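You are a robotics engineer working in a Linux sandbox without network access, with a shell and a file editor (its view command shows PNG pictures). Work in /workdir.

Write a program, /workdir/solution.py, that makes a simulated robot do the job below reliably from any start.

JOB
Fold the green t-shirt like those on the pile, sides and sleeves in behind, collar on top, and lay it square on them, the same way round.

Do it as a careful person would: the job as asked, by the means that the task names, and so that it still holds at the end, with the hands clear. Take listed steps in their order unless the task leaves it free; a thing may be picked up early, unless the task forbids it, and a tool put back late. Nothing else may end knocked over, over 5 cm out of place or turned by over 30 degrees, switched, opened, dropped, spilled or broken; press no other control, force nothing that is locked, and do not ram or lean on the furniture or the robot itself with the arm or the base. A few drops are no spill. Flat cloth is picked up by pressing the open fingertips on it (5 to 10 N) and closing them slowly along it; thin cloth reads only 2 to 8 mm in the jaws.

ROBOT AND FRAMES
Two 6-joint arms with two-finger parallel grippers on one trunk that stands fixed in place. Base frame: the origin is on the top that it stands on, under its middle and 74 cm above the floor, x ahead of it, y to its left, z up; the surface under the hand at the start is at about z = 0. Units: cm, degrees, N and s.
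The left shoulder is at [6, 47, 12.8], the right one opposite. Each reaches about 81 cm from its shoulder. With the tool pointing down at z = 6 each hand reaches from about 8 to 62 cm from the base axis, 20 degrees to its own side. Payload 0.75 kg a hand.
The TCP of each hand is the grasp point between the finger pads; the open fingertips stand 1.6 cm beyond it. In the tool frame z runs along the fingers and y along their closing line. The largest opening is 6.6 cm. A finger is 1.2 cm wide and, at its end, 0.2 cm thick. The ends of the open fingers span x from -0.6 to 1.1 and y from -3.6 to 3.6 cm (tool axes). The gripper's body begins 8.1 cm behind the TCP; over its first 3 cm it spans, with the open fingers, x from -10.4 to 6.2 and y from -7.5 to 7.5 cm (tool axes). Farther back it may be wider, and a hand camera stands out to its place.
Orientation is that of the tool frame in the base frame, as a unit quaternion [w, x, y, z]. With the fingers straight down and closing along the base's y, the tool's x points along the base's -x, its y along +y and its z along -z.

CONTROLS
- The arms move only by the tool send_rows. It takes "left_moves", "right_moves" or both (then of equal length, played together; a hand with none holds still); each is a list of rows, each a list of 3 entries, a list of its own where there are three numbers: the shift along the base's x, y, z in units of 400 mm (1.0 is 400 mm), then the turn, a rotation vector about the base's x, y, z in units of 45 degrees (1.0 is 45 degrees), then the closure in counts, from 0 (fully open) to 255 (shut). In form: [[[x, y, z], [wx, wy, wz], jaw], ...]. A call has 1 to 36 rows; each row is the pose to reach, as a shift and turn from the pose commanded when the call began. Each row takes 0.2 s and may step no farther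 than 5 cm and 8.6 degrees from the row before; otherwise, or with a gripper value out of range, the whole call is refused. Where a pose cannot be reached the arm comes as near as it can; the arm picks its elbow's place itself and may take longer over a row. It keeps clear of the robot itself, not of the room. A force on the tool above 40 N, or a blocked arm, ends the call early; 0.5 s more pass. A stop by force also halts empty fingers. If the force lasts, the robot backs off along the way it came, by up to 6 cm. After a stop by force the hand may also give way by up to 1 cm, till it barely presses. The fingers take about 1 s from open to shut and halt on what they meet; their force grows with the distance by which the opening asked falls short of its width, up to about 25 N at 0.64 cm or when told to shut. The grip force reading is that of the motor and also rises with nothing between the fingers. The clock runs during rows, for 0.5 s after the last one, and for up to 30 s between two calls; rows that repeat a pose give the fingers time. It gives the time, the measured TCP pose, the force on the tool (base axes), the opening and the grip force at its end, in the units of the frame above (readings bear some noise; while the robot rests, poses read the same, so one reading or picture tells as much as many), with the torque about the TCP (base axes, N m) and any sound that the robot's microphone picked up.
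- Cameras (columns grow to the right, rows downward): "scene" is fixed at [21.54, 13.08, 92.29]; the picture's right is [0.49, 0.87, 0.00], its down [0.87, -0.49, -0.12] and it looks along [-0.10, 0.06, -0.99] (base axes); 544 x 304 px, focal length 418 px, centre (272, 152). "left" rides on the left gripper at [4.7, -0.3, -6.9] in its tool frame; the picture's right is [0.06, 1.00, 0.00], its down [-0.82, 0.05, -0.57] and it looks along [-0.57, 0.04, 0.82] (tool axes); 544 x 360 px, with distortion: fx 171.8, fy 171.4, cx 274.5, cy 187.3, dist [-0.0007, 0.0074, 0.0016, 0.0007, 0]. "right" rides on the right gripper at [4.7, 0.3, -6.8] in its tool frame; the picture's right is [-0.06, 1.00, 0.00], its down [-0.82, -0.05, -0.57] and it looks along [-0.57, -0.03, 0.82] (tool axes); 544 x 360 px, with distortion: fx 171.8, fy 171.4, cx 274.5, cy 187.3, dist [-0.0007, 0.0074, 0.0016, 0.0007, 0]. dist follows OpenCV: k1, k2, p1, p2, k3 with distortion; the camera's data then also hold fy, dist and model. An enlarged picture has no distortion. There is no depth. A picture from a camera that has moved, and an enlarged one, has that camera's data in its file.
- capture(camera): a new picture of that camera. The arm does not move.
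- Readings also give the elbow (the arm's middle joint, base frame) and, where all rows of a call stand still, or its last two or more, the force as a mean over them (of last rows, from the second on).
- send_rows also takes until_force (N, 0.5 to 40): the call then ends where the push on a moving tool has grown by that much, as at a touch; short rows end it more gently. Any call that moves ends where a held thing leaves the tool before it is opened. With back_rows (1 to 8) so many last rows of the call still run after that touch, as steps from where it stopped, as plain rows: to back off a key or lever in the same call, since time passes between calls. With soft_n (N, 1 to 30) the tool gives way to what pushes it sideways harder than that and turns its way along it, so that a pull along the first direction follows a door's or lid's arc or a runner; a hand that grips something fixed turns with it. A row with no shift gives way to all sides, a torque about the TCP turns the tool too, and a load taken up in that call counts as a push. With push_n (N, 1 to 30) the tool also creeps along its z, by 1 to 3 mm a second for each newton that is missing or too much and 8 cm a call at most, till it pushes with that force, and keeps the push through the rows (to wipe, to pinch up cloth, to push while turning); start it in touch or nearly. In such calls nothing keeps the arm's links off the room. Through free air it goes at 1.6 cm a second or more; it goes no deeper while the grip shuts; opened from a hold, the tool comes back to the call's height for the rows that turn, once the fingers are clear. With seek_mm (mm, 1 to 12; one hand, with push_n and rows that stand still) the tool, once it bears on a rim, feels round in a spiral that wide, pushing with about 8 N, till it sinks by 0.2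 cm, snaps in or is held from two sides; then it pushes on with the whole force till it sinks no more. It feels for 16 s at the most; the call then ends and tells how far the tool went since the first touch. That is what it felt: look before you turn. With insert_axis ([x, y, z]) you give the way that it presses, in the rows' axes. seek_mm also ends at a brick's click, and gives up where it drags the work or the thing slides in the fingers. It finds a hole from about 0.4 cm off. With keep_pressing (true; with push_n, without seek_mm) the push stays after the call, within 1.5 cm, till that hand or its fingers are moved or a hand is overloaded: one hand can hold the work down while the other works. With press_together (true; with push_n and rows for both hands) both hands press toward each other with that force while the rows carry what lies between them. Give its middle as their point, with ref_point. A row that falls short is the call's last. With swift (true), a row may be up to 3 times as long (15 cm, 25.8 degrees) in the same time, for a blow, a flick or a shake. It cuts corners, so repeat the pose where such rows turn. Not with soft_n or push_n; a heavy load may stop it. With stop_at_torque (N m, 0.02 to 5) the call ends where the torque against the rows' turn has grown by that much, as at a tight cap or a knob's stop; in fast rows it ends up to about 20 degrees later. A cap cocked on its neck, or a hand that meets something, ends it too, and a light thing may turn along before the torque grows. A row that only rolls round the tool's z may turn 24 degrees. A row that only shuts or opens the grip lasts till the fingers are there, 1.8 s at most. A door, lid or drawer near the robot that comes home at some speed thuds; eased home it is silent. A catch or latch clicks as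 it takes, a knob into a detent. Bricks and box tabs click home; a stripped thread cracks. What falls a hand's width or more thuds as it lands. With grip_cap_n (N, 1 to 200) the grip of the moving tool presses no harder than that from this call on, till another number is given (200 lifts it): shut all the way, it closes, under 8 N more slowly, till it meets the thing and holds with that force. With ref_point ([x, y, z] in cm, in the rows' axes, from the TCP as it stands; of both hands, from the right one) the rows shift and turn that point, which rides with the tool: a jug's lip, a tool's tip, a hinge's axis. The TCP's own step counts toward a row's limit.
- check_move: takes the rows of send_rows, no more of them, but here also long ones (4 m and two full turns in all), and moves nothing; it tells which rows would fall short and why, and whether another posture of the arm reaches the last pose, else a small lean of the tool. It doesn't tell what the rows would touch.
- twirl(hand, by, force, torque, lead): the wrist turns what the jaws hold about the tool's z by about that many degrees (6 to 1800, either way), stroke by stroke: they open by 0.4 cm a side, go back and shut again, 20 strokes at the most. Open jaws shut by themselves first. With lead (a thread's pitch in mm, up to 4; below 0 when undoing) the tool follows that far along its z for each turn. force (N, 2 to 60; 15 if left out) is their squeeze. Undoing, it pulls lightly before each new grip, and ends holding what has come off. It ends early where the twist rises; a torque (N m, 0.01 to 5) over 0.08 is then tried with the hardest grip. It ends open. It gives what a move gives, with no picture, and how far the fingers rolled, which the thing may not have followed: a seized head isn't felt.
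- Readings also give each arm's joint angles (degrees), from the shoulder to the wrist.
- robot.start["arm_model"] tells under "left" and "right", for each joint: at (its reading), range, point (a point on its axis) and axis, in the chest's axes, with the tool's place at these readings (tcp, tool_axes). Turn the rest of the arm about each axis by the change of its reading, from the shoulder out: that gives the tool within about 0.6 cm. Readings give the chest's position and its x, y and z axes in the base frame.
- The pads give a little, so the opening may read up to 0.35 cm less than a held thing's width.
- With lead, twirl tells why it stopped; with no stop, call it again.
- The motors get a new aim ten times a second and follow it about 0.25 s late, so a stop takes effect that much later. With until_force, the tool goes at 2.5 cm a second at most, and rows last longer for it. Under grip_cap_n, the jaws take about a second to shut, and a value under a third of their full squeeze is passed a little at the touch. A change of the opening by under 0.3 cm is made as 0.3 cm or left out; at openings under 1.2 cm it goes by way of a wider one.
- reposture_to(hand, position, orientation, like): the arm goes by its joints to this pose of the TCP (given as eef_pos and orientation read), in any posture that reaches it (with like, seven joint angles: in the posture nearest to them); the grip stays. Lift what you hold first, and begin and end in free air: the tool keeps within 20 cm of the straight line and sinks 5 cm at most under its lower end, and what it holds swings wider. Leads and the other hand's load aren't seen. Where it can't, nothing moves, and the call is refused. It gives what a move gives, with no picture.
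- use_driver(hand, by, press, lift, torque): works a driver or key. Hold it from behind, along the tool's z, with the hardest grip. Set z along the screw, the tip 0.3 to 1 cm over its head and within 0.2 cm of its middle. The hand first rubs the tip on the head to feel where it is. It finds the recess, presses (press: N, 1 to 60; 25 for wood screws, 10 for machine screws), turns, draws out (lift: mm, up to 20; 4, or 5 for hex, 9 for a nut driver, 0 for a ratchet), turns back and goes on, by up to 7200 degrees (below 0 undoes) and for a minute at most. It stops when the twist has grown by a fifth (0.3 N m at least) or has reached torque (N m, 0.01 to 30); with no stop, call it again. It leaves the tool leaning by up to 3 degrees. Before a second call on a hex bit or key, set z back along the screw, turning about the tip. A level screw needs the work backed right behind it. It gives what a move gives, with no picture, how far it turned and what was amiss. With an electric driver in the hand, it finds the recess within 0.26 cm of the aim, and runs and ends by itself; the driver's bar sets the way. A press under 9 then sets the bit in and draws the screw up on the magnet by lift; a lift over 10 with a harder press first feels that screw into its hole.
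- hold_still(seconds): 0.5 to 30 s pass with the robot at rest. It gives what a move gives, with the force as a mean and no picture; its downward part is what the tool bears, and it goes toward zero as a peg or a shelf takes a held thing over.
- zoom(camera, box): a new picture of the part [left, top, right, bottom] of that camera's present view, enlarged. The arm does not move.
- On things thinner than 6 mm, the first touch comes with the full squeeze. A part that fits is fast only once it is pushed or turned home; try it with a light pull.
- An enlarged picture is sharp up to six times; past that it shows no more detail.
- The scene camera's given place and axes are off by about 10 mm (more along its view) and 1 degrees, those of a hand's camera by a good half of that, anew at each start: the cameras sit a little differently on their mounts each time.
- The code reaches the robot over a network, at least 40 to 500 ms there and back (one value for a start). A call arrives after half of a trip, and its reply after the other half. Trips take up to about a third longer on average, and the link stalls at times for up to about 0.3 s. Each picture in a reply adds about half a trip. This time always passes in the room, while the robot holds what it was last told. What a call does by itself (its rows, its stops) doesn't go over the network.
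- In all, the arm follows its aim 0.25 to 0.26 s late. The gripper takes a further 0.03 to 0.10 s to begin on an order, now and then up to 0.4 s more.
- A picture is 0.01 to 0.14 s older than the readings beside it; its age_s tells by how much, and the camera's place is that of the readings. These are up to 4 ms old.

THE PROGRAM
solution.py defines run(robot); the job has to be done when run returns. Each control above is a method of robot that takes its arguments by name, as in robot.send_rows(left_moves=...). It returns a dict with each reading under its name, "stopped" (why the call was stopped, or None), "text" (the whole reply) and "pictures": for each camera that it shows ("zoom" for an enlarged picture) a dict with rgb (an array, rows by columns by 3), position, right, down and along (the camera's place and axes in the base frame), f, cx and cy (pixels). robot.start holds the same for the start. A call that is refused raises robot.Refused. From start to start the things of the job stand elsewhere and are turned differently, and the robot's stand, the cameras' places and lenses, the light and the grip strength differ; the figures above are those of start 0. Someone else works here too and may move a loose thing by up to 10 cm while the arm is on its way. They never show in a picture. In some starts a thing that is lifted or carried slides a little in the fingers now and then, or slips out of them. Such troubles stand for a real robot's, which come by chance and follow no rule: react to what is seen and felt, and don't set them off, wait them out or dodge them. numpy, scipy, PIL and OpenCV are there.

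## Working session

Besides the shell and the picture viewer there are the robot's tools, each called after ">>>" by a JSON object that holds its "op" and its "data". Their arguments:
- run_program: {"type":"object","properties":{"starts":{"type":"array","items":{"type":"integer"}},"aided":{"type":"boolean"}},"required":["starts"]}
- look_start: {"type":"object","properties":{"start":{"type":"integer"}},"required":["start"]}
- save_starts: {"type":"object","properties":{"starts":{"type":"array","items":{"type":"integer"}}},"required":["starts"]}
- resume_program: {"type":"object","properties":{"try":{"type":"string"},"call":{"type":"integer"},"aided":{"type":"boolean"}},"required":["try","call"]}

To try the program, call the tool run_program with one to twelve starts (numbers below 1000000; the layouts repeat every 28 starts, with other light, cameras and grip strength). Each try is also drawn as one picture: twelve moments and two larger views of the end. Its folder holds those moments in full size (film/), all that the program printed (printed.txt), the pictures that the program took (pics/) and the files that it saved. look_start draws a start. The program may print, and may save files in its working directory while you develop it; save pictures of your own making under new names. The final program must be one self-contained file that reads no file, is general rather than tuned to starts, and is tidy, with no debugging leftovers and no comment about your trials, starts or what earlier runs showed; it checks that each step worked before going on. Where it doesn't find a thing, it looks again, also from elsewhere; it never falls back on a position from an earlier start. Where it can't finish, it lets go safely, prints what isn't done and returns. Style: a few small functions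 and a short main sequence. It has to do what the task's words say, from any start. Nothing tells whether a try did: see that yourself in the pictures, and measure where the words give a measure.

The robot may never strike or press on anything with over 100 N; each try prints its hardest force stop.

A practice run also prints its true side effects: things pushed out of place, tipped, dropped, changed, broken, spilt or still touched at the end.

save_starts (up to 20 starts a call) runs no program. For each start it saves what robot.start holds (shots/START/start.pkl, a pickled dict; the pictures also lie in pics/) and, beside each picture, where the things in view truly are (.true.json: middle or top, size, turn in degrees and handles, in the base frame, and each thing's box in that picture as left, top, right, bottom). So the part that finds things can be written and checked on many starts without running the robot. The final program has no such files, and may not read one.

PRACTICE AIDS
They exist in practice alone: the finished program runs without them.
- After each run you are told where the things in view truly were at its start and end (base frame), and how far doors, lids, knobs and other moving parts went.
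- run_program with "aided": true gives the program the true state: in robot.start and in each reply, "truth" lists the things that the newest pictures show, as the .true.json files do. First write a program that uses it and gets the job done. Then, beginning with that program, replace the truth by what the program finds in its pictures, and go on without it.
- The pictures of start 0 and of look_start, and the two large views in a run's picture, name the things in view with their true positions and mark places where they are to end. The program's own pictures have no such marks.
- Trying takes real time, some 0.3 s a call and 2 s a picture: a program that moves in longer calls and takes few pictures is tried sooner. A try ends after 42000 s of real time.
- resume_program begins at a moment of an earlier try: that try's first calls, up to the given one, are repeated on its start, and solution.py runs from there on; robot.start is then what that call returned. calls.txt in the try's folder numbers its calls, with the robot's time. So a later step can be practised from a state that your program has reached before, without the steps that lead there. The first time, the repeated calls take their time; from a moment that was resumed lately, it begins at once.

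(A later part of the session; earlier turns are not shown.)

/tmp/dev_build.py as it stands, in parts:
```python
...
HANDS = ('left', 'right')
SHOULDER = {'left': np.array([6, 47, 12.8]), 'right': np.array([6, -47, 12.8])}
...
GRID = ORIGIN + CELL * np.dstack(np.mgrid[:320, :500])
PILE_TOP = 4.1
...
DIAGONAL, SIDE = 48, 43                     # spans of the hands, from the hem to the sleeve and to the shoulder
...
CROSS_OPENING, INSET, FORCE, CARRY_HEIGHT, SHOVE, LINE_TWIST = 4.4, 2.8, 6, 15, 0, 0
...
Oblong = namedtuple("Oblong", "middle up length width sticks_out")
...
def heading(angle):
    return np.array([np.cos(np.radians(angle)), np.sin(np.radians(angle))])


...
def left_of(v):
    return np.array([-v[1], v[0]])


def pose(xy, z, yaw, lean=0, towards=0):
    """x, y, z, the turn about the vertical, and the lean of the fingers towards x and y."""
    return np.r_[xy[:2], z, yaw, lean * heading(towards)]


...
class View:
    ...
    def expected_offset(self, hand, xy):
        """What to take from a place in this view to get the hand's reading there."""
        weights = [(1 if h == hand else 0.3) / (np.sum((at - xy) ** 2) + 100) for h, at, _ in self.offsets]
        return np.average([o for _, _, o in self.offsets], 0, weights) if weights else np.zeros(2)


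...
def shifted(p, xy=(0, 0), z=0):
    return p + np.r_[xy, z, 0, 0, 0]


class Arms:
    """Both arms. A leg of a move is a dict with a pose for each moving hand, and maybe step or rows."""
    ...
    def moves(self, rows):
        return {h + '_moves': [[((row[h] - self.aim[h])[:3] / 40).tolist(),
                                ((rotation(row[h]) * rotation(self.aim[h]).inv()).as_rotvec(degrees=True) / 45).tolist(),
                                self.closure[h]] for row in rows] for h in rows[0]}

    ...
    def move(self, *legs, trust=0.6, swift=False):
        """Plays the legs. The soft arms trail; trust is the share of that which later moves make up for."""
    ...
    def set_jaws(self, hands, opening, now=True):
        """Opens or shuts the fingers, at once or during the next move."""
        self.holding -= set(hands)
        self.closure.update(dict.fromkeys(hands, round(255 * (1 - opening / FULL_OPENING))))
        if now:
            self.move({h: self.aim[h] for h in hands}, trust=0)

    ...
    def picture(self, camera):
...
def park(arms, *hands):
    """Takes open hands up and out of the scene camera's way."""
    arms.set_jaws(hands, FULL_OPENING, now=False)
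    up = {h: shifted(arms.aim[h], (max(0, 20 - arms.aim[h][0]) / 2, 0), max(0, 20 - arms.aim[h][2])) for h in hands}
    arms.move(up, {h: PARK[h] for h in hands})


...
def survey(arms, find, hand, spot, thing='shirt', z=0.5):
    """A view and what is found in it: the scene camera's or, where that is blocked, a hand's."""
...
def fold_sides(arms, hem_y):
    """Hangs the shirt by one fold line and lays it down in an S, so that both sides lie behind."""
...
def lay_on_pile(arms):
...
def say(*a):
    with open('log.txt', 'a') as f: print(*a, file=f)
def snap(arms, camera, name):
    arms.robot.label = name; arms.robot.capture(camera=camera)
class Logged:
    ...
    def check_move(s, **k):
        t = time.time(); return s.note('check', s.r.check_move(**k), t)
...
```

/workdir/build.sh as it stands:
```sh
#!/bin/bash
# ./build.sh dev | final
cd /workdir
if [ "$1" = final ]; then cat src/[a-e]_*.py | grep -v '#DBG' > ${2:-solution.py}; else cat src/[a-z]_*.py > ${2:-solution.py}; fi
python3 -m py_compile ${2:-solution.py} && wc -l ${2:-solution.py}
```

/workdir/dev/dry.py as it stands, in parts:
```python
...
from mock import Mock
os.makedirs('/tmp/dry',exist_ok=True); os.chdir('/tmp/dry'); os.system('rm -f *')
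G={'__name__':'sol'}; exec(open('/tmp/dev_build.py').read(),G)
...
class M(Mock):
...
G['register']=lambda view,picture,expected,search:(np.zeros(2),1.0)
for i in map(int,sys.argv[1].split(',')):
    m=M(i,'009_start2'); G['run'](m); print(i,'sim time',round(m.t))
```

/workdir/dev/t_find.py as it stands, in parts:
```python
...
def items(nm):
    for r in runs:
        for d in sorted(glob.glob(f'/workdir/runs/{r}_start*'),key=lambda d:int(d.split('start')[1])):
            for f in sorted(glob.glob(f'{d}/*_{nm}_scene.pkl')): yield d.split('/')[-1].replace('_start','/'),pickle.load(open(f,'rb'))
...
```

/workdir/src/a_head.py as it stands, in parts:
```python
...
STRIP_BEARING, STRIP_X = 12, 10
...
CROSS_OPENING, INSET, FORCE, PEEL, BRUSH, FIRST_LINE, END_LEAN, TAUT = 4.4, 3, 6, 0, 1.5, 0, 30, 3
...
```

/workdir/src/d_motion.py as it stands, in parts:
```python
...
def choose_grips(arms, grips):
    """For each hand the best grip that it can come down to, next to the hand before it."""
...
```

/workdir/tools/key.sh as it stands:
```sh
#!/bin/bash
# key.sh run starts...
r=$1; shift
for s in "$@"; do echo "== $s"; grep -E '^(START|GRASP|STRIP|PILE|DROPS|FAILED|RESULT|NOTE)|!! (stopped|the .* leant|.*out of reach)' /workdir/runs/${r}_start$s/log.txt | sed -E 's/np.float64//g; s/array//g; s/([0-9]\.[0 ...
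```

```bash
cd /workdir && cat dev/mock.py | head -80; cat dev/lib.py | head -40; ls runs/012_start4 | head -60
```

```text
"""Kinematic stand-in for the robot: checks row limits and reach only."""
import sys,pickle,json,os,copy; sys.path.insert(0,'/workdir/dev'); sys.path.insert(0,'/workdir')
from lib import *
class Mock:
    class Refused(Exception): pass
    def __init__(s,i,truths=None):
        s.start=pickle.load(open(f'/workdir/shots/{i}/start.pkl','rb'))
        s.start['truth']=json.load(open(f'/workdir/shots/{i}/pics/000_scene.true.json'))['things']
        s.st=dict(s.start); s.p={h:np.array(s.start[h+'_eef_pos']) for h in HANDS}; s.q={h:quat(s.start[h+'_orientation']) for h in HANDS}; s.t=0; s.truths=truths; s.k=0
    def reply(s,**k):
        o=dict(s.st); o['text']=''; o['time']=round(s.t,1)
        for h in HANDS:
            o[h+'_eef_pos']=s.p[h].tolist(); x,y,z,w=s.q[h].as_quat(); o[h+'_orientation']=[w,x,y,z]
        o['truth']=s.st['truth']; o.update(k); return o
    def send_rows(s,left_moves=None,right_moves=None,swift=False,until_force=None,**k):
        for h,m in(('left',left_moves),('right',right_moves)):
            if m is None: continue
            assert 1<=len(m)<=36; p0,q0=s.p[h],s.q[h]
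            for d,w,j in m:
                p=p0+np.array(d)*40; q=R.from_rotvec(np.array(w)*45,degrees=True)*q0; f=3 if swift else 1
                assert np.linalg.norm(p-s.p[h])<=5*f and np.degrees((q*s.q[h].inv()).magnitude())<=8.6*f and 0<=j<=255
                s.p[h],s.q[h]=p,q; J=joints(h,p,q)
                if J is None or J['pitch']>126 or J['sh']>70 or abs(J['twist'])>175: print('UNREACH',h,np.round(p),J)
        s.t+=0.2*len(left_moves or right_moves)+0.7
        return s.reply()
    def capture(s,camera):
        s.t+=.4
        if camera=='scene' and s.truths and s.k<len(s.truths):
            t=copy.deepcopy(s.st['truth']); t[0].update(s.truths[s.k]); s.st['truth']=t; s.k+=1
        return s.reply(pictures=s.start['pictures'])
    def zoom(s,camera,box): s.t+=.4; return s.reply(pictures={'zoom':s.start['pictures'][camera]})
import numpy as np, cv2, time, pickle, os
from scipy.spatial.transform import Rotation as R, Slerp
HANDS=('left','right')
SHOULDER={'left':np.array([6,47,12.8]),'right':np.array([6,-47,12.8])}
DOWN=R.from_matrix(np.diag([-1.,1,-1]))
UP=np.array([0,0,1.])
def quat(q): return R.from_quat([q[1],q[2],q[3],q[0]])
def unit(v): v=np.asarray(v,float); return v/np.linalg.norm(v)
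def heading(a): return np.array([np.cos(np.radians(a)),np.sin(np.radians(a)),0.])
def bearing(v): return np.degrees(np.arctan2(v[1],v[0]))
def wrap(a,p=360): return (a+p/2)%p-p/2
def ori(yaw=0,lean=0,towards=0):
    """fingers down, turned by yaw, then leaning so that they point 'lean' degrees towards the bearing"""
    return R.from_rotvec(np.cross(heading(towards),UP)*np.radians(lean))*R.from_euler('z',yaw,degrees=True)*DOWN
def joints(h,p,q):
    M=q.as_matrix(); z=M[:,2]
    w=np.asarray(p)-19.97*z-SHOULDER[h]; d=np.linalg.norm(w); rho=np.hypot(w[0],w[1])
    if d>60.5 or d<8: return None
    a,b=30.59,30.0
    elev=np.arctan2(w[2],rho)+np.arccos((a*a+d*d-b*b)/(2*a*d))
    out=np.array([w[0]/rho,w[1]/rho,0]); E=a*(np.cos(elev)*out+np.sin(elev)*UP); f=(w-E)/b
    side=np.cross(UP,out); ax=np.cross(f,z); n=np.linalg.norm(ax); ax=ax/n if n>1e-6 else side
    roll=np.degrees(np.arctan2(np.cross(side,ax)@f,side@ax))
    pitch=np.degrees(np.arccos(np.clip(f@z,-1,1)))
    twist=np.degrees(np.arctan2(np.cross(ax,M[:,1])@z,ax@M[:,1]))
    return dict(waist=bearing(w),sh=90-np.degrees(elev)-11.3,elbow=np.degrees(np.arccos(np.clip(E@f/a,-1,1)))+11.3,roll=roll,pitch=pitch,twist=twist,d=d,E=E+SHOULDER[h])
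def reachable(h,p,q):
    j=joints(h,p,q)
    return j is not None and j['d']<59.3 and j['sh']<67 and j['pitch']<122 and abs(j['twist'])<170 and j['elbow']<172
def easy(h,p,yaw,lean0=0):
    return ease(h,p,ori(yaw,lean0,bearing(np.asarray(p)-SHOULDER[h])))
LEANS=np.radians(np.arange(0,121,1.5))[:,None]
def ease(h,p,q):
    arm=np.asarray(p)-SHOULDER[h]; k=unit([arm[1],-arm[0],0]); z=q.apply([0,0,1.])
    f=z*np.cos(LEANS)+np.cross(k,z)*np.sin(LEANS)+k*(k@z)*(1-np.cos(LEANS))
    w=arm-19.97*f; d=np.linalg.norm(w,axis=1); rho=np.hypot(w[:,0],w[:,1])+1e-6
    el=np.arctan2(w[:,2],rho)+np.arccos(np.clip((30.59**2+d*d-900)/(2*30.59*d),-1,1))
    E=30.59*np.c_[np.cos(el)*w[:,0]/rho,np.cos(el)*w[:,1]/rho,np.sin(el)]
    ok=(d<59.3)&(((w-E)*f).sum(1)/30>np.cos(np.radians(122)))&(el>np.radians(11.7))
    i=np.argmax(ok) if ok.any() else np.argmin(d)
002_run_left.pkl
003_run_right.pkl
004_survey_scene.pkl
006_takesleeve.survey_scene.pkl
009_pinch.lineup_left.pkl
012_pinch.lineup_left.pkl
017_takehem.survey_scene.pkl
020_pinch.lineup_right.pkl
023_pinch.lineup_right.pkl
030_takeshoulder.survey_scene.pkl
033_pinch.lineup_left.pkl
036_pinch.lineup_left.pkl
040_sidehang_scene.pkl
045_layonpile.survey_scene.pkl
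046_layonpile.survey_scene.pkl
051_layonpile.lineup_left.pkl
052_layonpile.lineup_right.pkl
058_layonpile.lineup_left.pkl
059_layonpile.lineup_right.pkl
064_pinch.lineup_left.pkl
065_pinch.lineup_right.pkl
069_pinch.lineup_left.pkl
070_pinch.lineup_right.pkl
073_pinched_scene.pkl
075_carry_scene.pkl
078_placed_scene.pkl
082_end_scene.pkl
calls.txt
film
film.png
log.txt
pics
printed.txt
solution.py
```

```bash
cd /workdir && cat > src/y_variants.py <<'EOF'

VARIANTS = {
    1: dict(INSET=3),
    22: dict(INSET=4, FORCE=12),
    25: dict(INSET=2.5, PEEL=14),
    10: dict(INSET=3, PEEL=14, FIRST_LINE=1),
    14: dict(INSET=4, BRUSH=3),
    27: dict(INSET=2.5, FORCE=12, TAUT=5),
    3: dict(INSET=5, FIRST_LINE=1),
    5: dict(INSET=3, FORCE=12, PEEL=14),
    23: dict(INSET=2.5, CROSS_OPENING=3.4),
    7: dict(INSET=3, FIRST_LINE=1, TAUT=1),
    9: dict(INSET=4, FIRST_LINE=1, PEEL=14, CROSS_OPENING=5.5),
    4: dict(INSET=3, BRUSH=3, TAUT=5),
}
EOF
python3 - <<'EOF'
import re
s=open('/workdir/dev/dry.py').read()
s=s.replace("for i in map(int,sys.argv[1].split(',')):\n    m=M(i,'009_start2'); G['run'](m); print(i,'sim time',round(m.t))",
'''_fs=G['fold_sides']; last={}
def fs(arms,cells):
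    _fs(arms,cells); up=G['heading'](G['STRIP_BEARING']); ac=G['left_of'](up); clear=(cells@ac).max()+3
    c=np.array([G['STRIP_X'],max(-2,(clear-G['STRIP_X']*ac[0])/ac[1])]); last['s']=G['Oblong'](c+21.5*up+10.5*ac,up,47,21,0)
G['fold_sides']=fs; G['find_folded']=lambda v:last['s']
import time
for i in map(int,sys.argv[1].split(',')):
    t=time.process_time(); os.makedirs(f'/tmp/dry/start{i}',exist_ok=True); os.chdir(f'/tmp/dry/start{i}')
    m=M(i,'009_start2'); G['run'](m); print(i,'sim time',round(m.t),'cpu',round(time.process_time()-t,1)); os.system('grep -E "^(DROPS|FAILED)" log.txt; grep ^GRASP log.txt | tail -1')''')
s=s.replace("os.system('rm -f *')","os.system('rm -rf /tmp/dry/*')")
open('/workdir/dev/dry.py','w').write(s)
EOF
./build.sh dev /tmp/dev_build.py; time python3 dev/dry.py 4,1,25 2>&1 | cut -c1-250 | tail -40
```

```text
835 /tmp/dev_build.py
DROPS {'left': [4.0, -16.0, 5.0, -118.0, -18.0, -34.0], 'right': [1.0, -31.0, 5.0, 62.0, 0.0, 0.0]} 0.0
GRASP {'left': ([27.0, 19.0, 0.5, -78.0, 5.8, -27.4], [0.0, 0.0, 1.5], 0.7), 'right': ([29.7, 6.3, 0.5, 102.0, -5.8, 27.4], [0.0, 0.0, 1.5], 0.7)}
FAILED the shirt is partly hidden
DROPS {'left': [-8.0, -15.0, 5.0, -126.0, -42.0, -10.0], 'right': [-9.0, -31.0, 5.0, 74.0, 9.0, 9.0]} 0.43
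GRASP {'left': ([26.9, 19.5, 0.5, -78.0, 5.8, -27.4], [0.0, 0.0, 1.5], 0.7), 'right': ([29.8, 5.8, 0.5, 102.0, -5.8, 27.4], [0.0, 0.0, 1.5], 0.7)}
4 sim time 122 cpu 3.4
Not done: the shirt is partly hidden
1 sim time 12 cpu 0.3
25 sim time 125 cpu 3.2
real	0m7.640s
user	0m7.436s
sys	0m0.263s
```

```bash
cd /workdir && sed -i "s/^import time$/import time\nG['View'].require=lambda *a:None/" dev/dry.py && time python3 dev/dry.py $(seq -s, 0 27) 2>&1 | grep -v '^GRASP' | cut -c1-220 | sed 's/\.0\b//g' | tail -70
```

```text
DROPS {'left': [5, -12, 5, -120, -24, -30], 'right': [1, -27, 5, 60, 0, 1]} 0
DROPS {'left': [-6, -21, 5, -100, -36, -27], 'right': [-2, -35, 5, 92, 8, 11]} 0.63
DROPS {'left': [2, -17, 5, -93, -21, -35], 'right': [4, -32, 5, 86, 10, 4]} 0.01
DROPS {'left': [5, -20, 5, -107, -6, -38], 'right': [5, -31, 5, 73, -10, 6]} 0
DROPS {'left': [4, -16, 5, -118, -18, -34], 'right': [1, -31, 5, 62, 0, 0]} 0
DROPS {'left': [6, -21, 5, -75, -9, -39], 'right': [14, -34, 5, 105, -2, 7]} 0
DROPS {'left': [10, -16, 5, -121, -8, -38], 'right': [6, -30, 5, 60, 0, 0]} 0
DROPS {'left': [8, -13, 5, -131, -14, -37], 'right': [2, -27, 5, 49, 0, 0]} 0
DROPS {'left': [15, -12, 5, -127, 2, -39], 'right': [9, -26, 5, 53, 0, 0]} 0
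DROPS {'left': [4, -15, 5, -125, -17, -34], 'right': [0, -27, 5, 55, -1, 3]} 0
DROPS {'left': [11, 1, 5, -111, -33, -24], 'right': [10, -14, 5, 69, 5, 8]} 0.01
DROPS {'left': [11, -27, 5, -44, 2, -46], 'right': [22, -37, 5, 123, -1, 3]} 0.71
DROPS {'left': [8, -15, 5, -88, -12, -37], 'right': [12, -29, 5, 92, -1, 5]} 0
DROPS {'left': [1, -16, 5, -94, -22, -34], 'right': [4, -30, 5, 85, 2, 7]} 0
DROPS {'left': [14, -6, 5, -134, 2, -38], 'right': [8, -18, 5, 46, 0, 0]} 0
DROPS {'left': [12, -16, 5, -110, -3, -38], 'right': [11, -29, 5, 70, -1, 1]} 0
DROPS {'left': [4, -10, 5, -115, -31, -25], 'right': [2, -23, 5, 64, 2, 16]} 0.01
DROPS {'left': [7, -20, 5, -110, -6, -38], 'right': [6, -33, 5, 69, -5, -4]} 0
DROPS {'left': [2, -18, 5, -97, -22, -33], 'right': [3, -31, 5, 83, 9, 12]} 0.01
DROPS {'left': [3, -13, 5, -114, -24, -30], 'right': [1, -26, 5, 65, 1, 13]} 0
DROPS {'left': [7, -15, 5, -115, -12, -36], 'right': [5, -28, 5, 65, -2, 4]} 0
DROPS {'left': [13, -14, 5, -119, -2, -40], 'right': [10, -27, 5, 61, 0, 0]} 0
DROPS {'left': [-6, -18, 5, -117, -37, -19], 'right': [-6, -31, 5, 78, 14, 15]} 0.18
DROPS {'left': [9, -20, 5, -76, -8, -39], 'right': [17, -34, 5, 104, -0, 2]} 0
DROPS {'left': [6, -20, 5, -87, -8, -38], 'right': [11, -36, 5, 94, -7, -7]} 0
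DROPS {'left': [-8, -15, 5, -126, -42, -10], 'right': [-9, -31, 5, 74, 9, 9]} 0.43
DROPS {'left': [13, -12, 5, -121, -4, -40], 'right': [8, -27, 5, 59, 0, 0]} 0
DROPS {'left': [8, -9, 5, -83, -17, -37], 'right': [14, -24, 5, 97, -0, 3]} 0
0 sim time 123 cpu 2.9
1 sim time 127 cpu 5
2 sim time 121 cpu 3
3 sim time 120 cpu 2.8
4 sim time 120 cpu 2.9
5 sim time 119 cpu 2.7
6 sim time 120 cpu 2.6
7 sim time 122 cpu 2.5
8 sim time 120 cpu 2.5
9 sim time 121 cpu 3
10 sim time 118 cpu 2.6
11 sim time 122 cpu 2.6
12 sim time 119 cpu 2.6
13 sim time 120 cpu 3.7
14 sim time 121 cpu 2.7
15 sim time 119 cpu 2.7
16 sim time 120 cpu 2.7
17 sim time 120 cpu 3.1
18 sim time 121 cpu 3.3
19 sim time 120 cpu 3.5
20 sim time 120 cpu 3
21 sim time 120 cpu 2.6
22 sim time 123 cpu 3.4
23 sim time 119 cpu 2.7
24 sim time 120 cpu 2.5
25 sim time 124 cpu 2.9
26 sim time 120 cpu 2.5
27 sim time 119 cpu 2.5
real	1m21.223s
user	1m20.641s
sys	0m1.592s
```

```bash
cd /workdir && cat > /tmp/kin_tail.py <<'EOF'

def _run(robot):
    arms = Arms(robot)
    try:
        park(arms, *HANDS)
        for hand in HANDS:
            arms.picture(hand)
        view, pile = survey(arms, find_pile, 'right', (16, -22), 'pile', PILE_TOP - 0.6)
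        park(arms, 'right')
        cells = GRID[view.patch] - view.expected_offset('right', pile.middle)
        arms.move({'left': pose((24, 32), 12, -90), 'right': pose((14, 32 - DIAGONAL), 12, 90)})
        fold_sides(arms, cells)
        up = heading(STRIP_BEARING); ac = left_of(up); clear = (cells @ ac).max() + 3
        c = np.array([STRIP_X, max(-2, (clear - STRIP_X * ac[0]) / ac[1])])
        globals()['find_folded'] = lambda v: Oblong(c + 21.5 * up + 10.5 * ac, up, 47, 21, 0)
        def fake_pinch(arms, view, grips, *a, **k):
            poses = choose_grips(arms, grips)
            say('GRASP', {h: p.round(1).tolist() for h, p in poses.items()})
            arms.move({h: shifted(p, z=15) for h, p in poses.items()}, {h: shifted(p, z=8) for h, p in poses.items()})
            arms.set_jaws(HANDS, 0.7)
            return poses
        globals()['pinch'] = fake_pinch
        lay_on_pile(arms)
    except Failed as trouble:
        say('FAILED', trouble); snap(arms, 'scene', 'failed')
EOF
./build.sh dev /tmp/dev_build.py; cat /tmp/dev_build.py /tmp/kin_tail.py > solution.py; python3 -m py_compile solution.py
```

```text
835 /tmp/dev_build.py
```

>>> {"op": "run_program", "data": {"starts": [1,25,10,11,3,23], "aided": true}}

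```text
start 1: the program ran to its end; ended at 78 s after 41 calls; force stops 0; side effects: none; picture: runs/013_start1/film.png
truly, at the start (base frame, cm): green t-shirt middle [12.4, 19.2, 2.6], its own corners (two of the hem, then the upper outer ends) [[15.8, 14.4, 0.6], [10.7, 15.9, 0.2], [15.4, 20.9, 0.1], [-1.8, 15.9, 0.7]], the middle of its top edge [7.7, 22.3, 0.2], 20% lying open; folded yellow t-shirt middle [6.1, -25.1, 3.1], turned -77.0 degrees; folded red t-shirt middle [7.4, -25.0, 1.0], turned -80.0 degrees
truly, at the end (base frame, cm): green t-shirt middle [12.4, 19.2, 2.6], its own corners (two of the hem, then the upper outer ends) [[15.8, 14.4, 0.6], [10.7, 15.9, 0.2], [15.4, 20.9, 0.1], [-1.8, 15.9, 0.7]], the middle of its top edge [7.7, 22.3, 0.2], 20% lying open; folded yellow t-shirt middle [6.1, -25.1, 3.1], turned -77.0 degrees; folded red t-shirt middle [7.4, -25.0, 1.0], turned -80.0 degrees

start 25: the program ran to its end; ended at 59 s after 34 calls; force stops 0; side effects: none; picture: runs/013_start25/film.png
truly, at the start (base frame, cm): green t-shirt middle [13.8, 14.1, 2.6], its own corners (two of the hem, then the upper outer ends) [[17.2, 9.3, 0.6], [12.1, 10.8, 0.2], [16.8, 15.8, 0.1], [-0.4, 10.8, 0.7]], the middle of its top edge [9.1, 17.2, 0.2], 21% lying open
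truly, at the end (base frame, cm): green t-shirt middle [13.8, 14.1, 2.6], its own corners (two of the hem, then the upper outer ends) [[17.2, 9.3, 0.6], [12.1, 10.8, 0.2], [16.8, 15.8, 0.1], [-0.4, 10.8, 0.7]], the middle of its top edge [9.1, 17.2, 0.2], 21% lying open; folded yellow t-shirt middle [1.6, -23.4, 3.1], turned -95.0 degrees; folded red t-shirt middle [2.5, -24.7, 1.0], turned -97.0 degrees

start 10: the program ran to its end; ended at 71 s after 41 calls; force stops 0; side effects: none; picture: runs/013_start10/film.png
truly, at the start (base frame, cm): green t-shirt middle [22.9, 14.1, 2.6], its own corners (two of the hem, then the upper outer ends) [[25.9, 8.9, 0.6], [20.9, 10.9, 0.2], [26.1, 15.5, 0.1], [8.5, 12.0, 0.7]], the middle of its top edge [18.6, 17.6, 0.2], 20% lying open
truly, at the end (base frame, cm): green t-shirt middle [22.9, 14.1, 2.6], its own corners (two of the hem, then the upper outer ends) [[25.9, 8.9, 0.6], [20.9, 10.9, 0.2], [26.1, 15.5, 0.1], [8.5, 12.0, 0.7]], the middle of its top edge [18.6, 17.6, 0.2], 20% lying open; folded yellow t-shirt middle [22.6, -9.2, 3.1], turned -89.0 degrees; folded red t-shirt middle [23.2, -10.2, 1.0], turned -93.0 degrees

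start 11: the program ran to its end; ended at 70 s after 41 calls; force stops 0; side effects: none; picture: runs/013_start11/film.png
truly, at the start (base frame, cm): green t-shirt middle [18.7, 7.8, 2.6], its own corners (two of the hem, then the upper outer ends) [[19.4, 1.9, 0.6], [15.6, 5.7, 0.2], [22.2, 7.9, 0.1], [4.6, 11.7, 0.7]], the middle of its top edge [16.1, 12.7, 0.2], 20% lying open; folded yellow t-shirt middle [24.3, -25.6, 3.1], turned -74.0 degrees; folded red t-shirt middle [25.7, -25.4, 1.0], turned -77.0 degrees
truly, at the end (base frame, cm): green t-shirt middle [18.7, 7.8, 2.6], its own corners (two of the hem, then the upper outer ends) [[19.4, 1.9, 0.6], [15.6, 5.7, 0.2], [22.2, 7.9, 0.1], [4.6, 11.7, 0.7]], the middle of its top edge [16.1, 12.7, 0.2], 20% lying open; folded yellow t-shirt middle [24.3, -25.5, 3.1], turned -74.0 degrees; folded red t-shirt middle [25.6, -25.3, 1.0], turned -77.0 degrees

start 3: the program ran to its end; ended at 78 s after 41 calls; force stops 0; side effects: none; picture: runs/013_start3/film.png
truly, at the start (base frame, cm): green t-shirt middle [20.1, 19.0, 2.6], its own corners (two of the hem, then the upper outer ends) [[23.3, 13.9, 0.6], [18.2, 15.8, 0.2], [23.3, 20.5, 0.1], [5.7, 16.5, 0.7]], the middle of its top edge [15.7, 22.3, 0.2], 20% lying open; folded yellow t-shirt middle [13.9, -25.1, 3.1], turned -90.0 degrees; folded red t-shirt middle [14.8, -26.0, 1.0], turned -93.0 degrees
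truly, at the end (base frame, cm): green t-shirt middle [20.1, 19.0, 2.6], its own corners (two of the hem, then the upper outer ends) [[23.3, 13.9, 0.6], [18.2, 15.8, 0.2], [23.3, 20.5, 0.1], [5.7, 16.5, 0.7]], the middle of its top edge [15.7, 22.3, 0.2], 20% lying open; folded yellow t-shirt middle [14.1, -25.2, 3.1], turned -91.0 degrees; folded red t-shirt middle [15.0, -26.1, 1.0], turned -93.0 degrees

start 23: the program ran to its end; ended at 66 s after 41 calls; force stops 0; side effects: none; picture: runs/013_start23/film.png
truly, at the start (base frame, cm): green t-shirt middle [20.2, 9.8, 2.6], its own corners (two of the hem, then the upper outer ends) [[22.7, 4.4, 0.6], [17.9, 6.8, 0.2], [23.5, 10.9, 0.1], [5.6, 9.0, 0.7]], the middle of its top edge [16.1, 13.6, 0.2], 20% lying open; folded yellow t-shirt middle [21.0, -22.3, 3.1], turned -62.0 degrees; folded red t-shirt middle [22.3, -22.5, 1.0], turned -65.0 degrees
truly, at the end (base frame, cm): green t-shirt middle [20.2, 9.8, 2.6], its own corners (two of the hem, then the upper outer ends) [[22.7, 4.4, 0.6], [17.9, 6.8, 0.2], [23.5, 10.9, 0.1], [5.6, 9.0, 0.7]], the middle of its top edge [16.1, 13.6, 0.2], 20% lying open; folded yellow t-shirt middle [21.0, -22.3, 3.1], turned -62.0 degrees; folded red t-shirt middle [22.3, -22.5, 1.0], turned -65.0 degrees
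```

```bash
cd /workdir; tools/key.sh 013 1 25 10 11 3 23; grep -h '!!' runs/013_start*/log.txt | cut -c1-260 | head -20
```

```text
== 1
START 1 {'INSET': 3}
STRIP Oblong(middle=([28.84, 12.74]), up=([0.97 , 0.20]), length=47, width=21, sticks_out=0)
PILE Oblong(middle=([ 5.60, -25.46]), up=([0.96 , 0.27]), length=(23.75), width=(20.67), sticks_out=(0.27))
DROPS {'left': [-3.0, -17.0, 5.0, -90.0, -32.0, -16.0], 'right': [-1.0, -36.0, 5.0, 91.0, 2.0, -0.0]} 0.32
GRASP {'left': [27.0, 19.0, 0.5, -78.0, 5.8, -27.4], 'right': [29.7, 6.3, 0.5, 102.0, -5.8, 27.4]}
 !! right hand out of reach, approached as far as the arm can: row 7 (row 7: the arm would meet the robot's body; short by 1.8 cm and 1.0 degrees)
 !! right hand out of reach, approached as far as the arm can: row 1 (row 1: the arm would meet the robot's body; short by 2.1 cm and 1.0 degrees)
== 25
START 25 {'INSET': 2.5, 'PEEL': 14}
STRIP Oblong(middle=([28.84, 12.74]), up=([0.97 , 0.20]), length=47, width=21, sticks_out=0)
PILE Oblong(middle=([ 1.22, -23.63]), up=([ 0.99, -0.07]), length=(23.54), width=(20.77), sticks_out=(0.34))
DROPS {'left': [-12.0, -16.0, 5.0, -124.0, -50.0, -13.0], 'right': [-7.0, -33.0, 5.0, 69.0, -3.0, 15.0]} 1.88
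GRASP {'left': [26.9, 19.5, 0.5, -78.0, 5.8, -27.4], 'right': [29.8, 5.8, 0.5, 102.0, -5.8, 27.4]}
 !! right hand out of reach, approached as far as the arm can: row 9 (row 9: the arm can't take that pose from this posture; short by 0.4 cm and 2.0 degrees)
 !! the right upper arm leant on something, up to 142 N
 !! stopped in row 10 (right hand): the arm was blocked (upper arm on something outside); the commanded pose is now the measured one
FAILED stopped in row 10 (right hand): the arm was blocked (upper arm on something outside); the commanded pose is now the measured one
== 10
START 10 {'INSET': 3, 'PEEL': 14, 'FIRST_LINE': 1}
 !! right hand out of reach, approached as far as the arm can: row 10 (row 10: joint 5 at its end (1 is at the shoulder); short by 1.1 cm and 0.0 degrees)
STRIP Oblong(middle=([28.84, 19.98 ]), up=([0.97 , 0.20]), length=47, width=21, sticks_out=0)
PILE Oblong(middle=([21.19, -8.10]), up=([ 0.99, -0.00]), length=(23.10), width=(20.70), sticks_out=(0.51))
DROPS {'left': [12.0, -1.0, 5.0, -105.0, -15.0, -35.0], 'right': [14.0, -17.0, 5.0, 75.0, 0.0, 0.0]} 0.0
GRASP {'left': [27.0, 26.3, 0.5, -78.0, 5.8, -27.4], 'right': [29.7, 13.5, 0.5, 102.0, -5.8, 27.4]}
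== 11
START 11 {}
STRIP Oblong(middle=([28.84, 12.74]), up=([0.97 , 0.20]), length=47, width=21, sticks_out=0)
PILE Oblong(middle=([ 24.26 , -26.40]), up=([0.95, 0.29]), length=(23.71), width=(20.68), sticks_out=(0.33))
DROPS {'left': [13.0, -21.0, 5.0, -88.0, -2.0, -38.0], 'right': [18.0, -37.0, 5.0, 92.0, 0.0, 0.0]} 0.0
GRASP {'left': [27.0, 19.0, 0.5, -78.0, 5.8, -27.4], 'right': [29.7, 6.3, 0.5, 102.0, -5.8, 27.4]}
== 3
START 3 {'INSET': 5, 'FIRST_LINE': 1}
STRIP Oblong(middle=([28.84, 12.74]), up=([0.97 , 0.20]), length=47, width=21, sticks_out=0)
PILE Oblong(middle=([ 14.64, -24.98]), up=([0.99, 0.00]), length=(23.29), width=(20.50), sticks_out=(0.31))
DROPS {'left': [4.0, -20.0, 5.0, -101.0, -25.0, -31.0], 'right': [4.0, -32.0, 5.0, 79.0, 16.0, 6.0]} 0.27
GRASP {'left': [27.4, 17.1, 0.6, -78.0, 6.7, -31.3], 'right': [29.3, 8.1, 0.6, 102.0, -7.5, 35.2]}
== 23
START 23 {'INSET': 2.5, 'CROSS_OPENING': 3.4}
STRIP Oblong(middle=([28.84, 12.74]), up=([0.97 , 0.20]), length=47, width=21, sticks_out=0)
PILE Oblong(middle=([ 21.59, -22.48]), up=([0.87, 0.49]), length=(24.12), width=(20.89), sticks_out=(0.35))
DROPS {'left': [9.0, -19.0, 5.0, -76.0, -5.0, -39.0], 'right': [16.0, -32.0, 5.0, 104.0, -2.0, 7.0]} 0.0
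GRASP {'left': [26.9, 19.5, 0.5, -78.0, 5.8, -27.4], 'right': [29.8, 5.8, 0.5, 102.0, -5.8, 27.4]}
    !! right hand out of reach, approached as far as the arm can: row 7 (row 7: the arm would meet the robot's body; short by 1.8 cm and 1.0 degrees)
    !! right hand out of reach, approached as far as the arm can: row 1 (row 1: the arm would meet the robot's body; short by 2.1 cm and 1.0 degrees)
    !! right hand out of reach, approached as far as the arm can: row 10 (row 10: joint 5 at its end (1 is at the shoulder); short by 1.1 cm and 0.0 degrees)
    !! right hand out of reach, approached as far as the arm can: row 9 (row 9: the arm can't take that pose from this posture; short by 0.4 cm and 2.0 degrees)
    !! the right upper arm leant on something, up to 142 N
    !! stopped in row 10 (right hand): the arm was blocked (upper arm on something outside); the commanded pose is now the measured one
```

```bash
cd /workdir && grep -v '^      own' runs/013_start25/log.txt | tail -16 | cut -c1-330; echo; grep -v '^      own' runs/013_start1/log.txt | tail -22 | cut -c1-330
```

```text
#24 check t=None real=1/106
#25 check t=None real=1/107
GRASP {'left': [26.9, 19.5, 0.5, -78.0, 5.8, -27.4], 'right': [29.8, 5.8, 0.5, 102.0, -5.8, 27.4]}
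#26 layonpile rows=16 t=45.8 real=9/117 | l [26.9, 19.5, 8.5, -78.0, 5.8, -27.4] err=[-0.1, -0.1, 2.2, -2.2, 0.3, -0.9] F=[0.1, -0.9, 1.8] w=4.4 | r [29.8, 5.8, 8.5, 102.0, -5.8, 27.4] err=[-0.2, -0.1, 0.1, -0.2, -0.8, -0.3] F=[0.3, 1.0, 2.6] w=4.38
#27 layonpile rows=1 t=47.1 real=4/121 | l [26.8, 19.5, 9.9, -79.3, 6.0, -27.9] err=[0.0, -0.0, 0.7, -0.5, 0.4, -0.5] F=[0.3, -0.5, 2.1] w=0.6 | r [29.7, 5.7, 8.6, 101.9, -6.3, 27.2] err=[-0.1, -0.1, -0.2, -0.2, -0.4, -0.1] F=[-1.1, -0.5, 0.5] w=0.75
#28 cap scene t=None real=1/122
#29 layonpile.carry rows=10 t=50.1 real=7/128 | l [40.6, 22.4, 28.4, -78.0, 5.8, -27.4] err=[-0.1, 0.0, 0.1, -0.4, -0.3, -0.3] F=[-3.5, 0.4, -3.2] w=0.6 | r [43.5, 8.7, 28.4, 102.0, 11.3, 51.5] err=[0.3, 0.5, -3.1, -0.4, -2.1, -2.4] F=[2.0, 0.9, -1.6] w=0.75
#30 cap scene t=None real=1/129
#31 layonpile.carry rows=19 t=55.0 real=10/139 | l [15.5, -18.3, 24.4, -123.7, -41.7, -48.9] err=[0.1, -0.0, -0.1, 0.4, 0.0, -0.1] F=[-1.8, 4.7, -1.0] w=0.6 | r [20.8, -35.2, 24.4, 68.8, -2.7, 15.0] err=[-0.2, -0.2, 2.1, 0.4, 1.2, 1.1] F=[2.1, 1.4, 2.8] w=0.75
#32 cap scene t=None real=1/140
#33 layonpile.carry rows=11 t=58.4 real=7/147 | l [-3.2, -16.9, 16.1, -123.7, -50.3, -24.0] err=[3.3, -0.2, 3.0, 0.0, 0.3, -4.2] F=[-0.6, 2.7, -1.5] w=0.6 | r [2.1, -33.8, 16.1, 68.8, 0.5, 31.1] err=[5.4, -0.2, 3.6, -9.8, -4.5, -0.6] F=[0.4, 0.5, 1.6] w=0.75
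    !! right hand out of reach, approached as far as the arm can: row 9 (row 9: the arm can't take that pose from this posture; short by 0.4 cm and 2.0 degrees)
    !! the right upper arm leant on something, up to 142 N
    !! stopped in row 10 (right hand): the arm was blocked (upper arm on something outside); the commanded pose is now the measured one
FAILED stopped in row 10 (right hand): the arm was blocked (upper arm on something outside); the commanded pose is now the measured one
#34 cap scene t=None real=1/148

#23 layonpile rows=4 t=46.8 real=5/119 | l [5.0, -16.9, 17.1, -89.9, -31.7, -27.4] err=[0.6, -0.5, -1.7, 1.3, 0.4, 1.6] F=[2.7, -10.3, 1.6] w=4.39 | r [7.0, -35.7, 17.1, 91.0, 8.8, -18.3] err=[-0.0, 0.1, -0.5, 0.4, -0.2, 0.4] F=[-0.4, -1.8, -1.7] w=4.39
#24 check t=None real=1/120
#25 check t=None real=1/122
GRASP {'left': [27.0, 19.0, 0.5, -78.0, 5.8, -27.4], 'right': [29.7, 6.3, 0.5, 102.0, -5.8, 27.4]}
#26 layonpile rows=13 t=51.1 real=9/131 | l [27.0, 19.0, 8.5, -78.0, 5.8, -27.4] err=[-0.1, 0.3, 2.0, -1.4, -0.0, -1.2] F=[0.5, 0.0, 1.2] w=4.39 | r [29.7, 6.3, 8.5, 102.0, -5.8, 27.4] err=[-0.2, -0.3, 0.0, -0.1, -0.3, -0.5] F=[0.8, 0.8, 1.5] w=4.39
#27 layonpile rows=1 t=52.6 real=3/134 | l [27.0, 19.2, 9.7, -78.8, 5.8, -28.1] err=[-0.1, 0.1, 0.6, -0.6, -0.2, -0.5] F=[0.2, 1.2, 2.4] w=0.6 | r [29.6, 6.1, 8.5, 101.9, -6.0, 27.1] err=[-0.1, -0.1, -0.2, 0.2, -0.1, -0.1] F=[-0.5, -0.3, 0.7] w=0.6
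#28 cap scene t=None real=2/136
#29 layonpile.carry rows=9 t=55.7 real=7/142 | l [27.0, 19.0, 28.4, -78.0, 5.8, -27.4] err=[-0.2, 0.1, 0.3, -0.4, -0.5, -0.3] F=[-1.6, 1.8, -2.4] w=0.6 | r [29.7, 6.3, 28.4, 102.0, -3.5, 33.0] err=[0.4, 0.7, -1.8, -0.5, -0.8, -1.9] F=[0.3, -0.4, -1.6] w=0.6
#30 cap scene t=None real=1/144
#31 layonpile.carry rows=14 t=59.8 real=8/152 | l [23.7, -9.2, 24.4, -89.9, -27.3, -33.5] err=[0.5, -0.1, -0.2, 0.7, 0.0, 0.0] F=[-3.1, 7.4, -1.3] w=0.6 | r [25.7, -28.0, 24.4, 91.0, 2.1, -0.3] err=[0.0, -0.2, 1.2, 0.8, 0.0, 1.1] F=[2.8, 2.1, 1.9] w=0.6
#32 cap scene t=None real=1/153
#33 layonpile.carry rows=10 t=63.1 real=8/161 | l [5.6, -14.4, 16.1, -89.3, -35.0, -22.1] err=[-0.4, -0.0, 0.2, -0.3, 0.4, -0.4] F=[0.1, -0.7, 2.2] w=0.6 | r [7.7, -33.2, 16.1, 92.1, 1.8, -11.8] err=[-0.2, 0.0, 0.9, -0.0, 0.6, 1.0] F=[0.2, 0.7, 1.5] w=0.6
#34 cap scene t=None real=1/162
#35 layonpile.carry rows=7 t=65.8 real=5/168 | l [-3.0, -16.9, 5.1, -89.8, -31.7, -16.4] err=[0.1, 0.1, -0.1, 0.1, -0.0, 0.2] F=[0.2, -1.2, 1.0] w=0.6 | r [-1.0, -35.7, 5.1, 90.9, 4.2, -1.0] err=[0.8, 0.1, 2.0, 0.1, 0.8, -0.5] F=[-0.1, 0.6, 2.5] w=0.6
    !! right hand out of reach, approached as far as the arm can: row 7 (row 7: the arm would meet the robot's body; short by 1.8 cm and 1.0 degrees)
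#36 layonpile.carry rows=1 t=66.9 real=2/170 | l [-3.0, -16.9, 5.1, -89.8, -31.7, -16.4] err=[0.1, 0.0, -0.4, 0.4, 0.2, 0.3] F=[-0.6, 7.5, -0.1] w=0.6 | r [-1.0, -35.7, 5.1, 90.9, 4.2, -1.0] err=[0.8, 0.1, 2.0, 0.2, 0.8, -0.6] F=[-0.6, 0.3, 1.5] w=0.6
    !! right hand out of reach, approached as far as the arm can: row 1 (row 1: the arm would meet the robot's body; short by 2.1 cm and 1.0 degrees)
#37 cap scene t=None real=1/171
#38 layonpile.release rows=1 t=68.7 real=3/174 | l [-2.9, -16.9, 4.7, -89.4, -31.5, -16.1] err=[0.0, -0.0, -0.4, 0.1, 0.1, -0.1] F=[0.2, -4.7, 0.1] w=3.0 | r [-0.2, -35.6, 7.1, 91.1, 5.0, -1.6] err=[0.0, -0.1, -0.1, 0.2, -0.2, -0.1] F=[-1.9, 1.7, 0.3] w=3.0
#39 layonpile.release rows=2 t=69.8 real=2/176 | l [-0.9, -15.8, 12.7, -89.4, -31.6, -18.7] err=[-0.4, -0.2, -1.9, 0.0, 0.1, 1.4] F=[0.3, -1.2, -1.6] w=3.0 | r [-0.5, -35.5, 15.1, 91.1, 7.2, -2.4] err=[0.2, -0.3, -0.5, 0.0, 0.1, -0.6] F=[0.3, 0.0, -2.0] w=3.0
#40 layonpile rows=16 t=74.0 real=7/183 | l [30.0, 14.0, 26.0, -60.0, 0.0, 0.0] err=[0.4, -0.7, 1.4, -1.2, -0.3, -0.9] F=[3.6, -4.3, 3.1] w=3.0 | r [36.0, -38.0, 24.0, 40.0, 0.0, 0.0] err=[-0.4, 0.1, -0.4, 0.7, -0.5, 0.3] F=[-2.4, -1.3, -2.3] w=3.0
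#41 layonpile.park rows=10 t=77.9 real=8/191 | l [30.0, 52.0, 22.0, -50.0, 0.0, 0.0] err=[0.1, 0.1, 1.5, -0.7, 0.7, -1.1] F=[-1.2, -0.1, 1.6] w=6.6 | r [40.0, -47.0, 18.0, 0.0, 0.0, 0.0] err=[-0.2, 0.4, 0.2, 0.0, 0.5, -0.1] F=[0.3, 0.3, 1.2] w=6.6
```

View /workdir/runs/013_start25/film.png

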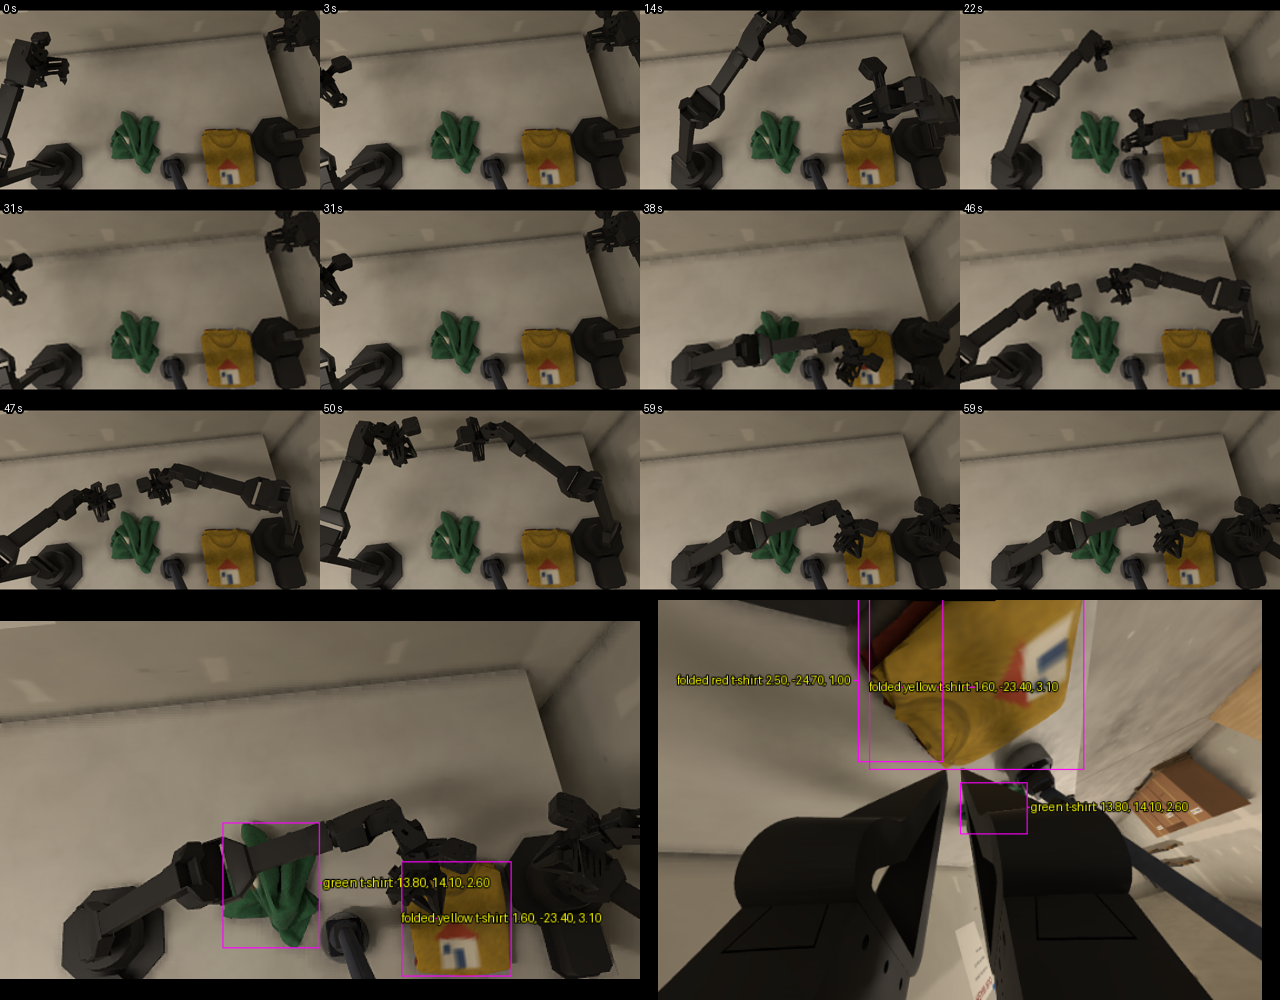

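```bash
cd /workdir && python3 - <<'EOF'
import pickle
s=pickle.load(open('shots/25/start.pkl','rb'))
for j in s['arm_model']['right']['joints'] if 'joints' in s['arm_model']['right'] else s['arm_model']['right'].items(): print(j)
EOF
cat > /tmp/probe_tail.py <<'EOF'

def _run(robot):
    import json
    arms = Arms(robot)
    park(arms, *HANDS)
    arms.move({'right': pose((20, -22), 20, 70)})
    sid = int(os.getcwd().split('start')[-1])
    rng = np.random.default_rng(sid); out = []
    for k in range(170):
        r, b = rng.uniform(10, 18), rng.uniform(30, 150)
        xy = SHOULDER['right'][:2] + r * heading(b)
        p = pose(xy, 0, rng.uniform(45, 115), rng.uniform(0, 42), rng.uniform(140, 290))
        rows = [{'right': shifted(p, (max(z - 8, 0) * np.array([1.0, 0.5])), z)} for z in (20, 16, 13, 10, 8, 7, 6, 5, 4, 3)]
        t = robot.r.check_move(**arms.moves(rows))['text']
        out.append(dict(rows=[r['right'].tolist() for r in rows], text=t))
    json.dump(out, open('probe.json', 'w'))
EOF
cat /tmp/dev_build.py /tmp/probe_tail.py > solution.py; python3 -m py_compile solution.py
```

```text
('at', [0.01, -3.79, 0.0, 99.22, 0.01, 85.45, 0.0])
('range', [[-175.0, 175.0], [-104.0, 70.0], [0.0, 0.0], [2.0, 178.0], [-175.0, 175.0], [-105.0, 126.0], [-175.0, 175.0]])
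('point', [[6.0, -47.0, -4.8], [6.0, -47.0, 0.0], [6.0, -47.0, 0.0], [9.96, -47.0, 30.33], [29.87, -47.0, 28.44], [39.82, -47.0, 27.49], [39.66, -46.99, 17.02]])
('axis', [[0.0, 0.0, 1.0], [-0.0001, 1.0, 0.0], [0.0, 0.0, 0.0], [-0.0001, 1.0, 0.0], [0.9955, 0.0001, -0.0946], [-0.0001, 1.0, 0.0002], [-0.0153, 0.0002, -0.9999]])
('slides', [False, False, False, False, False, False, False])
('tcp', [39.52, -46.99, 7.52])
('tool_axes', [[-0.9999, 0.0007, 0.0145], [0.0007, 1.0, 0.0002], [-0.0145, 0.0002, -0.9999]])
```

>>> {"op": "run_program", "data": {"starts": [25,1], "aided": true}}

```text
start 25: the program ran to its end; ended at 29 s after 172 calls; force stops 0; side effects: none; picture: runs/014_start25/film.png
truly, at the start (base frame, cm): green t-shirt middle [13.8, 14.1, 2.6], its own corners (two of the hem, then the upper outer ends) [[17.2, 9.3, 0.6], [12.1, 10.8, 0.2], [16.8, 15.8, 0.1], [-0.4, 10.8, 0.7]], the middle of its top edge [9.1, 17.2, 0.2], 21% lying open
truly, at the end (base frame, cm): green t-shirt middle [13.8, 14.1, 2.6], its own corners (two of the hem, then the upper outer ends) [[17.2, 9.3, 0.6], [12.1, 10.8, 0.2], [16.8, 15.8, 0.1], [-0.4, 10.8, 0.7]], the middle of its top edge [9.1, 17.2, 0.2], 21% lying open; folded yellow t-shirt middle [1.6, -23.4, 3.1], turned -95.0 degrees; folded red t-shirt middle [2.5, -24.7, 1.0], turned -97.0 degrees

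start 1: the program ran to its end; ended at 49 s after 172 calls; force stops 0; side effects: none; picture: runs/014_start1/film.png
truly, at the start (base frame, cm): green t-shirt middle [12.4, 19.2, 2.6], its own corners (two of the hem, then the upper outer ends) [[15.8, 14.4, 0.6], [10.7, 15.9, 0.2], [15.4, 20.9, 0.1], [-1.8, 15.9, 0.7]], the middle of its top edge [7.7, 22.3, 0.2], 20% lying open; folded yellow t-shirt middle [6.1, -25.1, 3.1], turned -77.0 degrees; folded red t-shirt middle [7.4, -25.0, 1.0], turned -80.0 degrees
truly, at the end (base frame, cm): green t-shirt middle [12.4, 19.2, 2.6], its own corners (two of the hem, then the upper outer ends) [[15.8, 14.4, 0.6], [10.7, 15.9, 0.2], [15.4, 20.9, 0.1], [-1.8, 15.9, 0.7]], the middle of its top edge [7.7, 22.3, 0.2], 20% lying open; folded yellow t-shirt middle [6.1, -25.1, 3.1], turned -77.0 degrees; folded red t-shirt middle [7.4, -25.0, 1.0], turned -80.0 degrees
```

```bash
cd /workdir && python3 - <<'EOF'
import json,re,collections
P=json.load(open('runs/014_start25/probe.json'))+json.load(open('runs/014_start1/probe.json'))
print(P[0]['text'][:900]); print(P[1]['text'][:900]); print(P[2]['text'][:900])
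c=collections.Counter(re.sub(r'[\d.]+','#',m) for p in P for m in re.findall(r'row \d+: ([^;)]*)',p['text'])); print(c)
EOF
```

```text
right hand would fall short: row 6, 7, 8, 9, 10 (row 6: the arm would meet the robot's body; short by 0.4 cm and 0.0 degrees; no clear posture reaches the last pose from here)
right hand would fall short: row 5, 6, 7, 8, 9, 10 (row 5: the arm would meet the robot's body; short by 2.1 cm and 0.0 degrees; no clear posture reaches the last pose from here)
right hand would fall short: row 5, 6, 7, 8, 9, 10 (row 5: the arm would meet the robot's body; short by 2.3 cm and 0.0 degrees; no clear posture reaches the last pose from here)
Counter({"the arm would meet the robot's body": 175})
```

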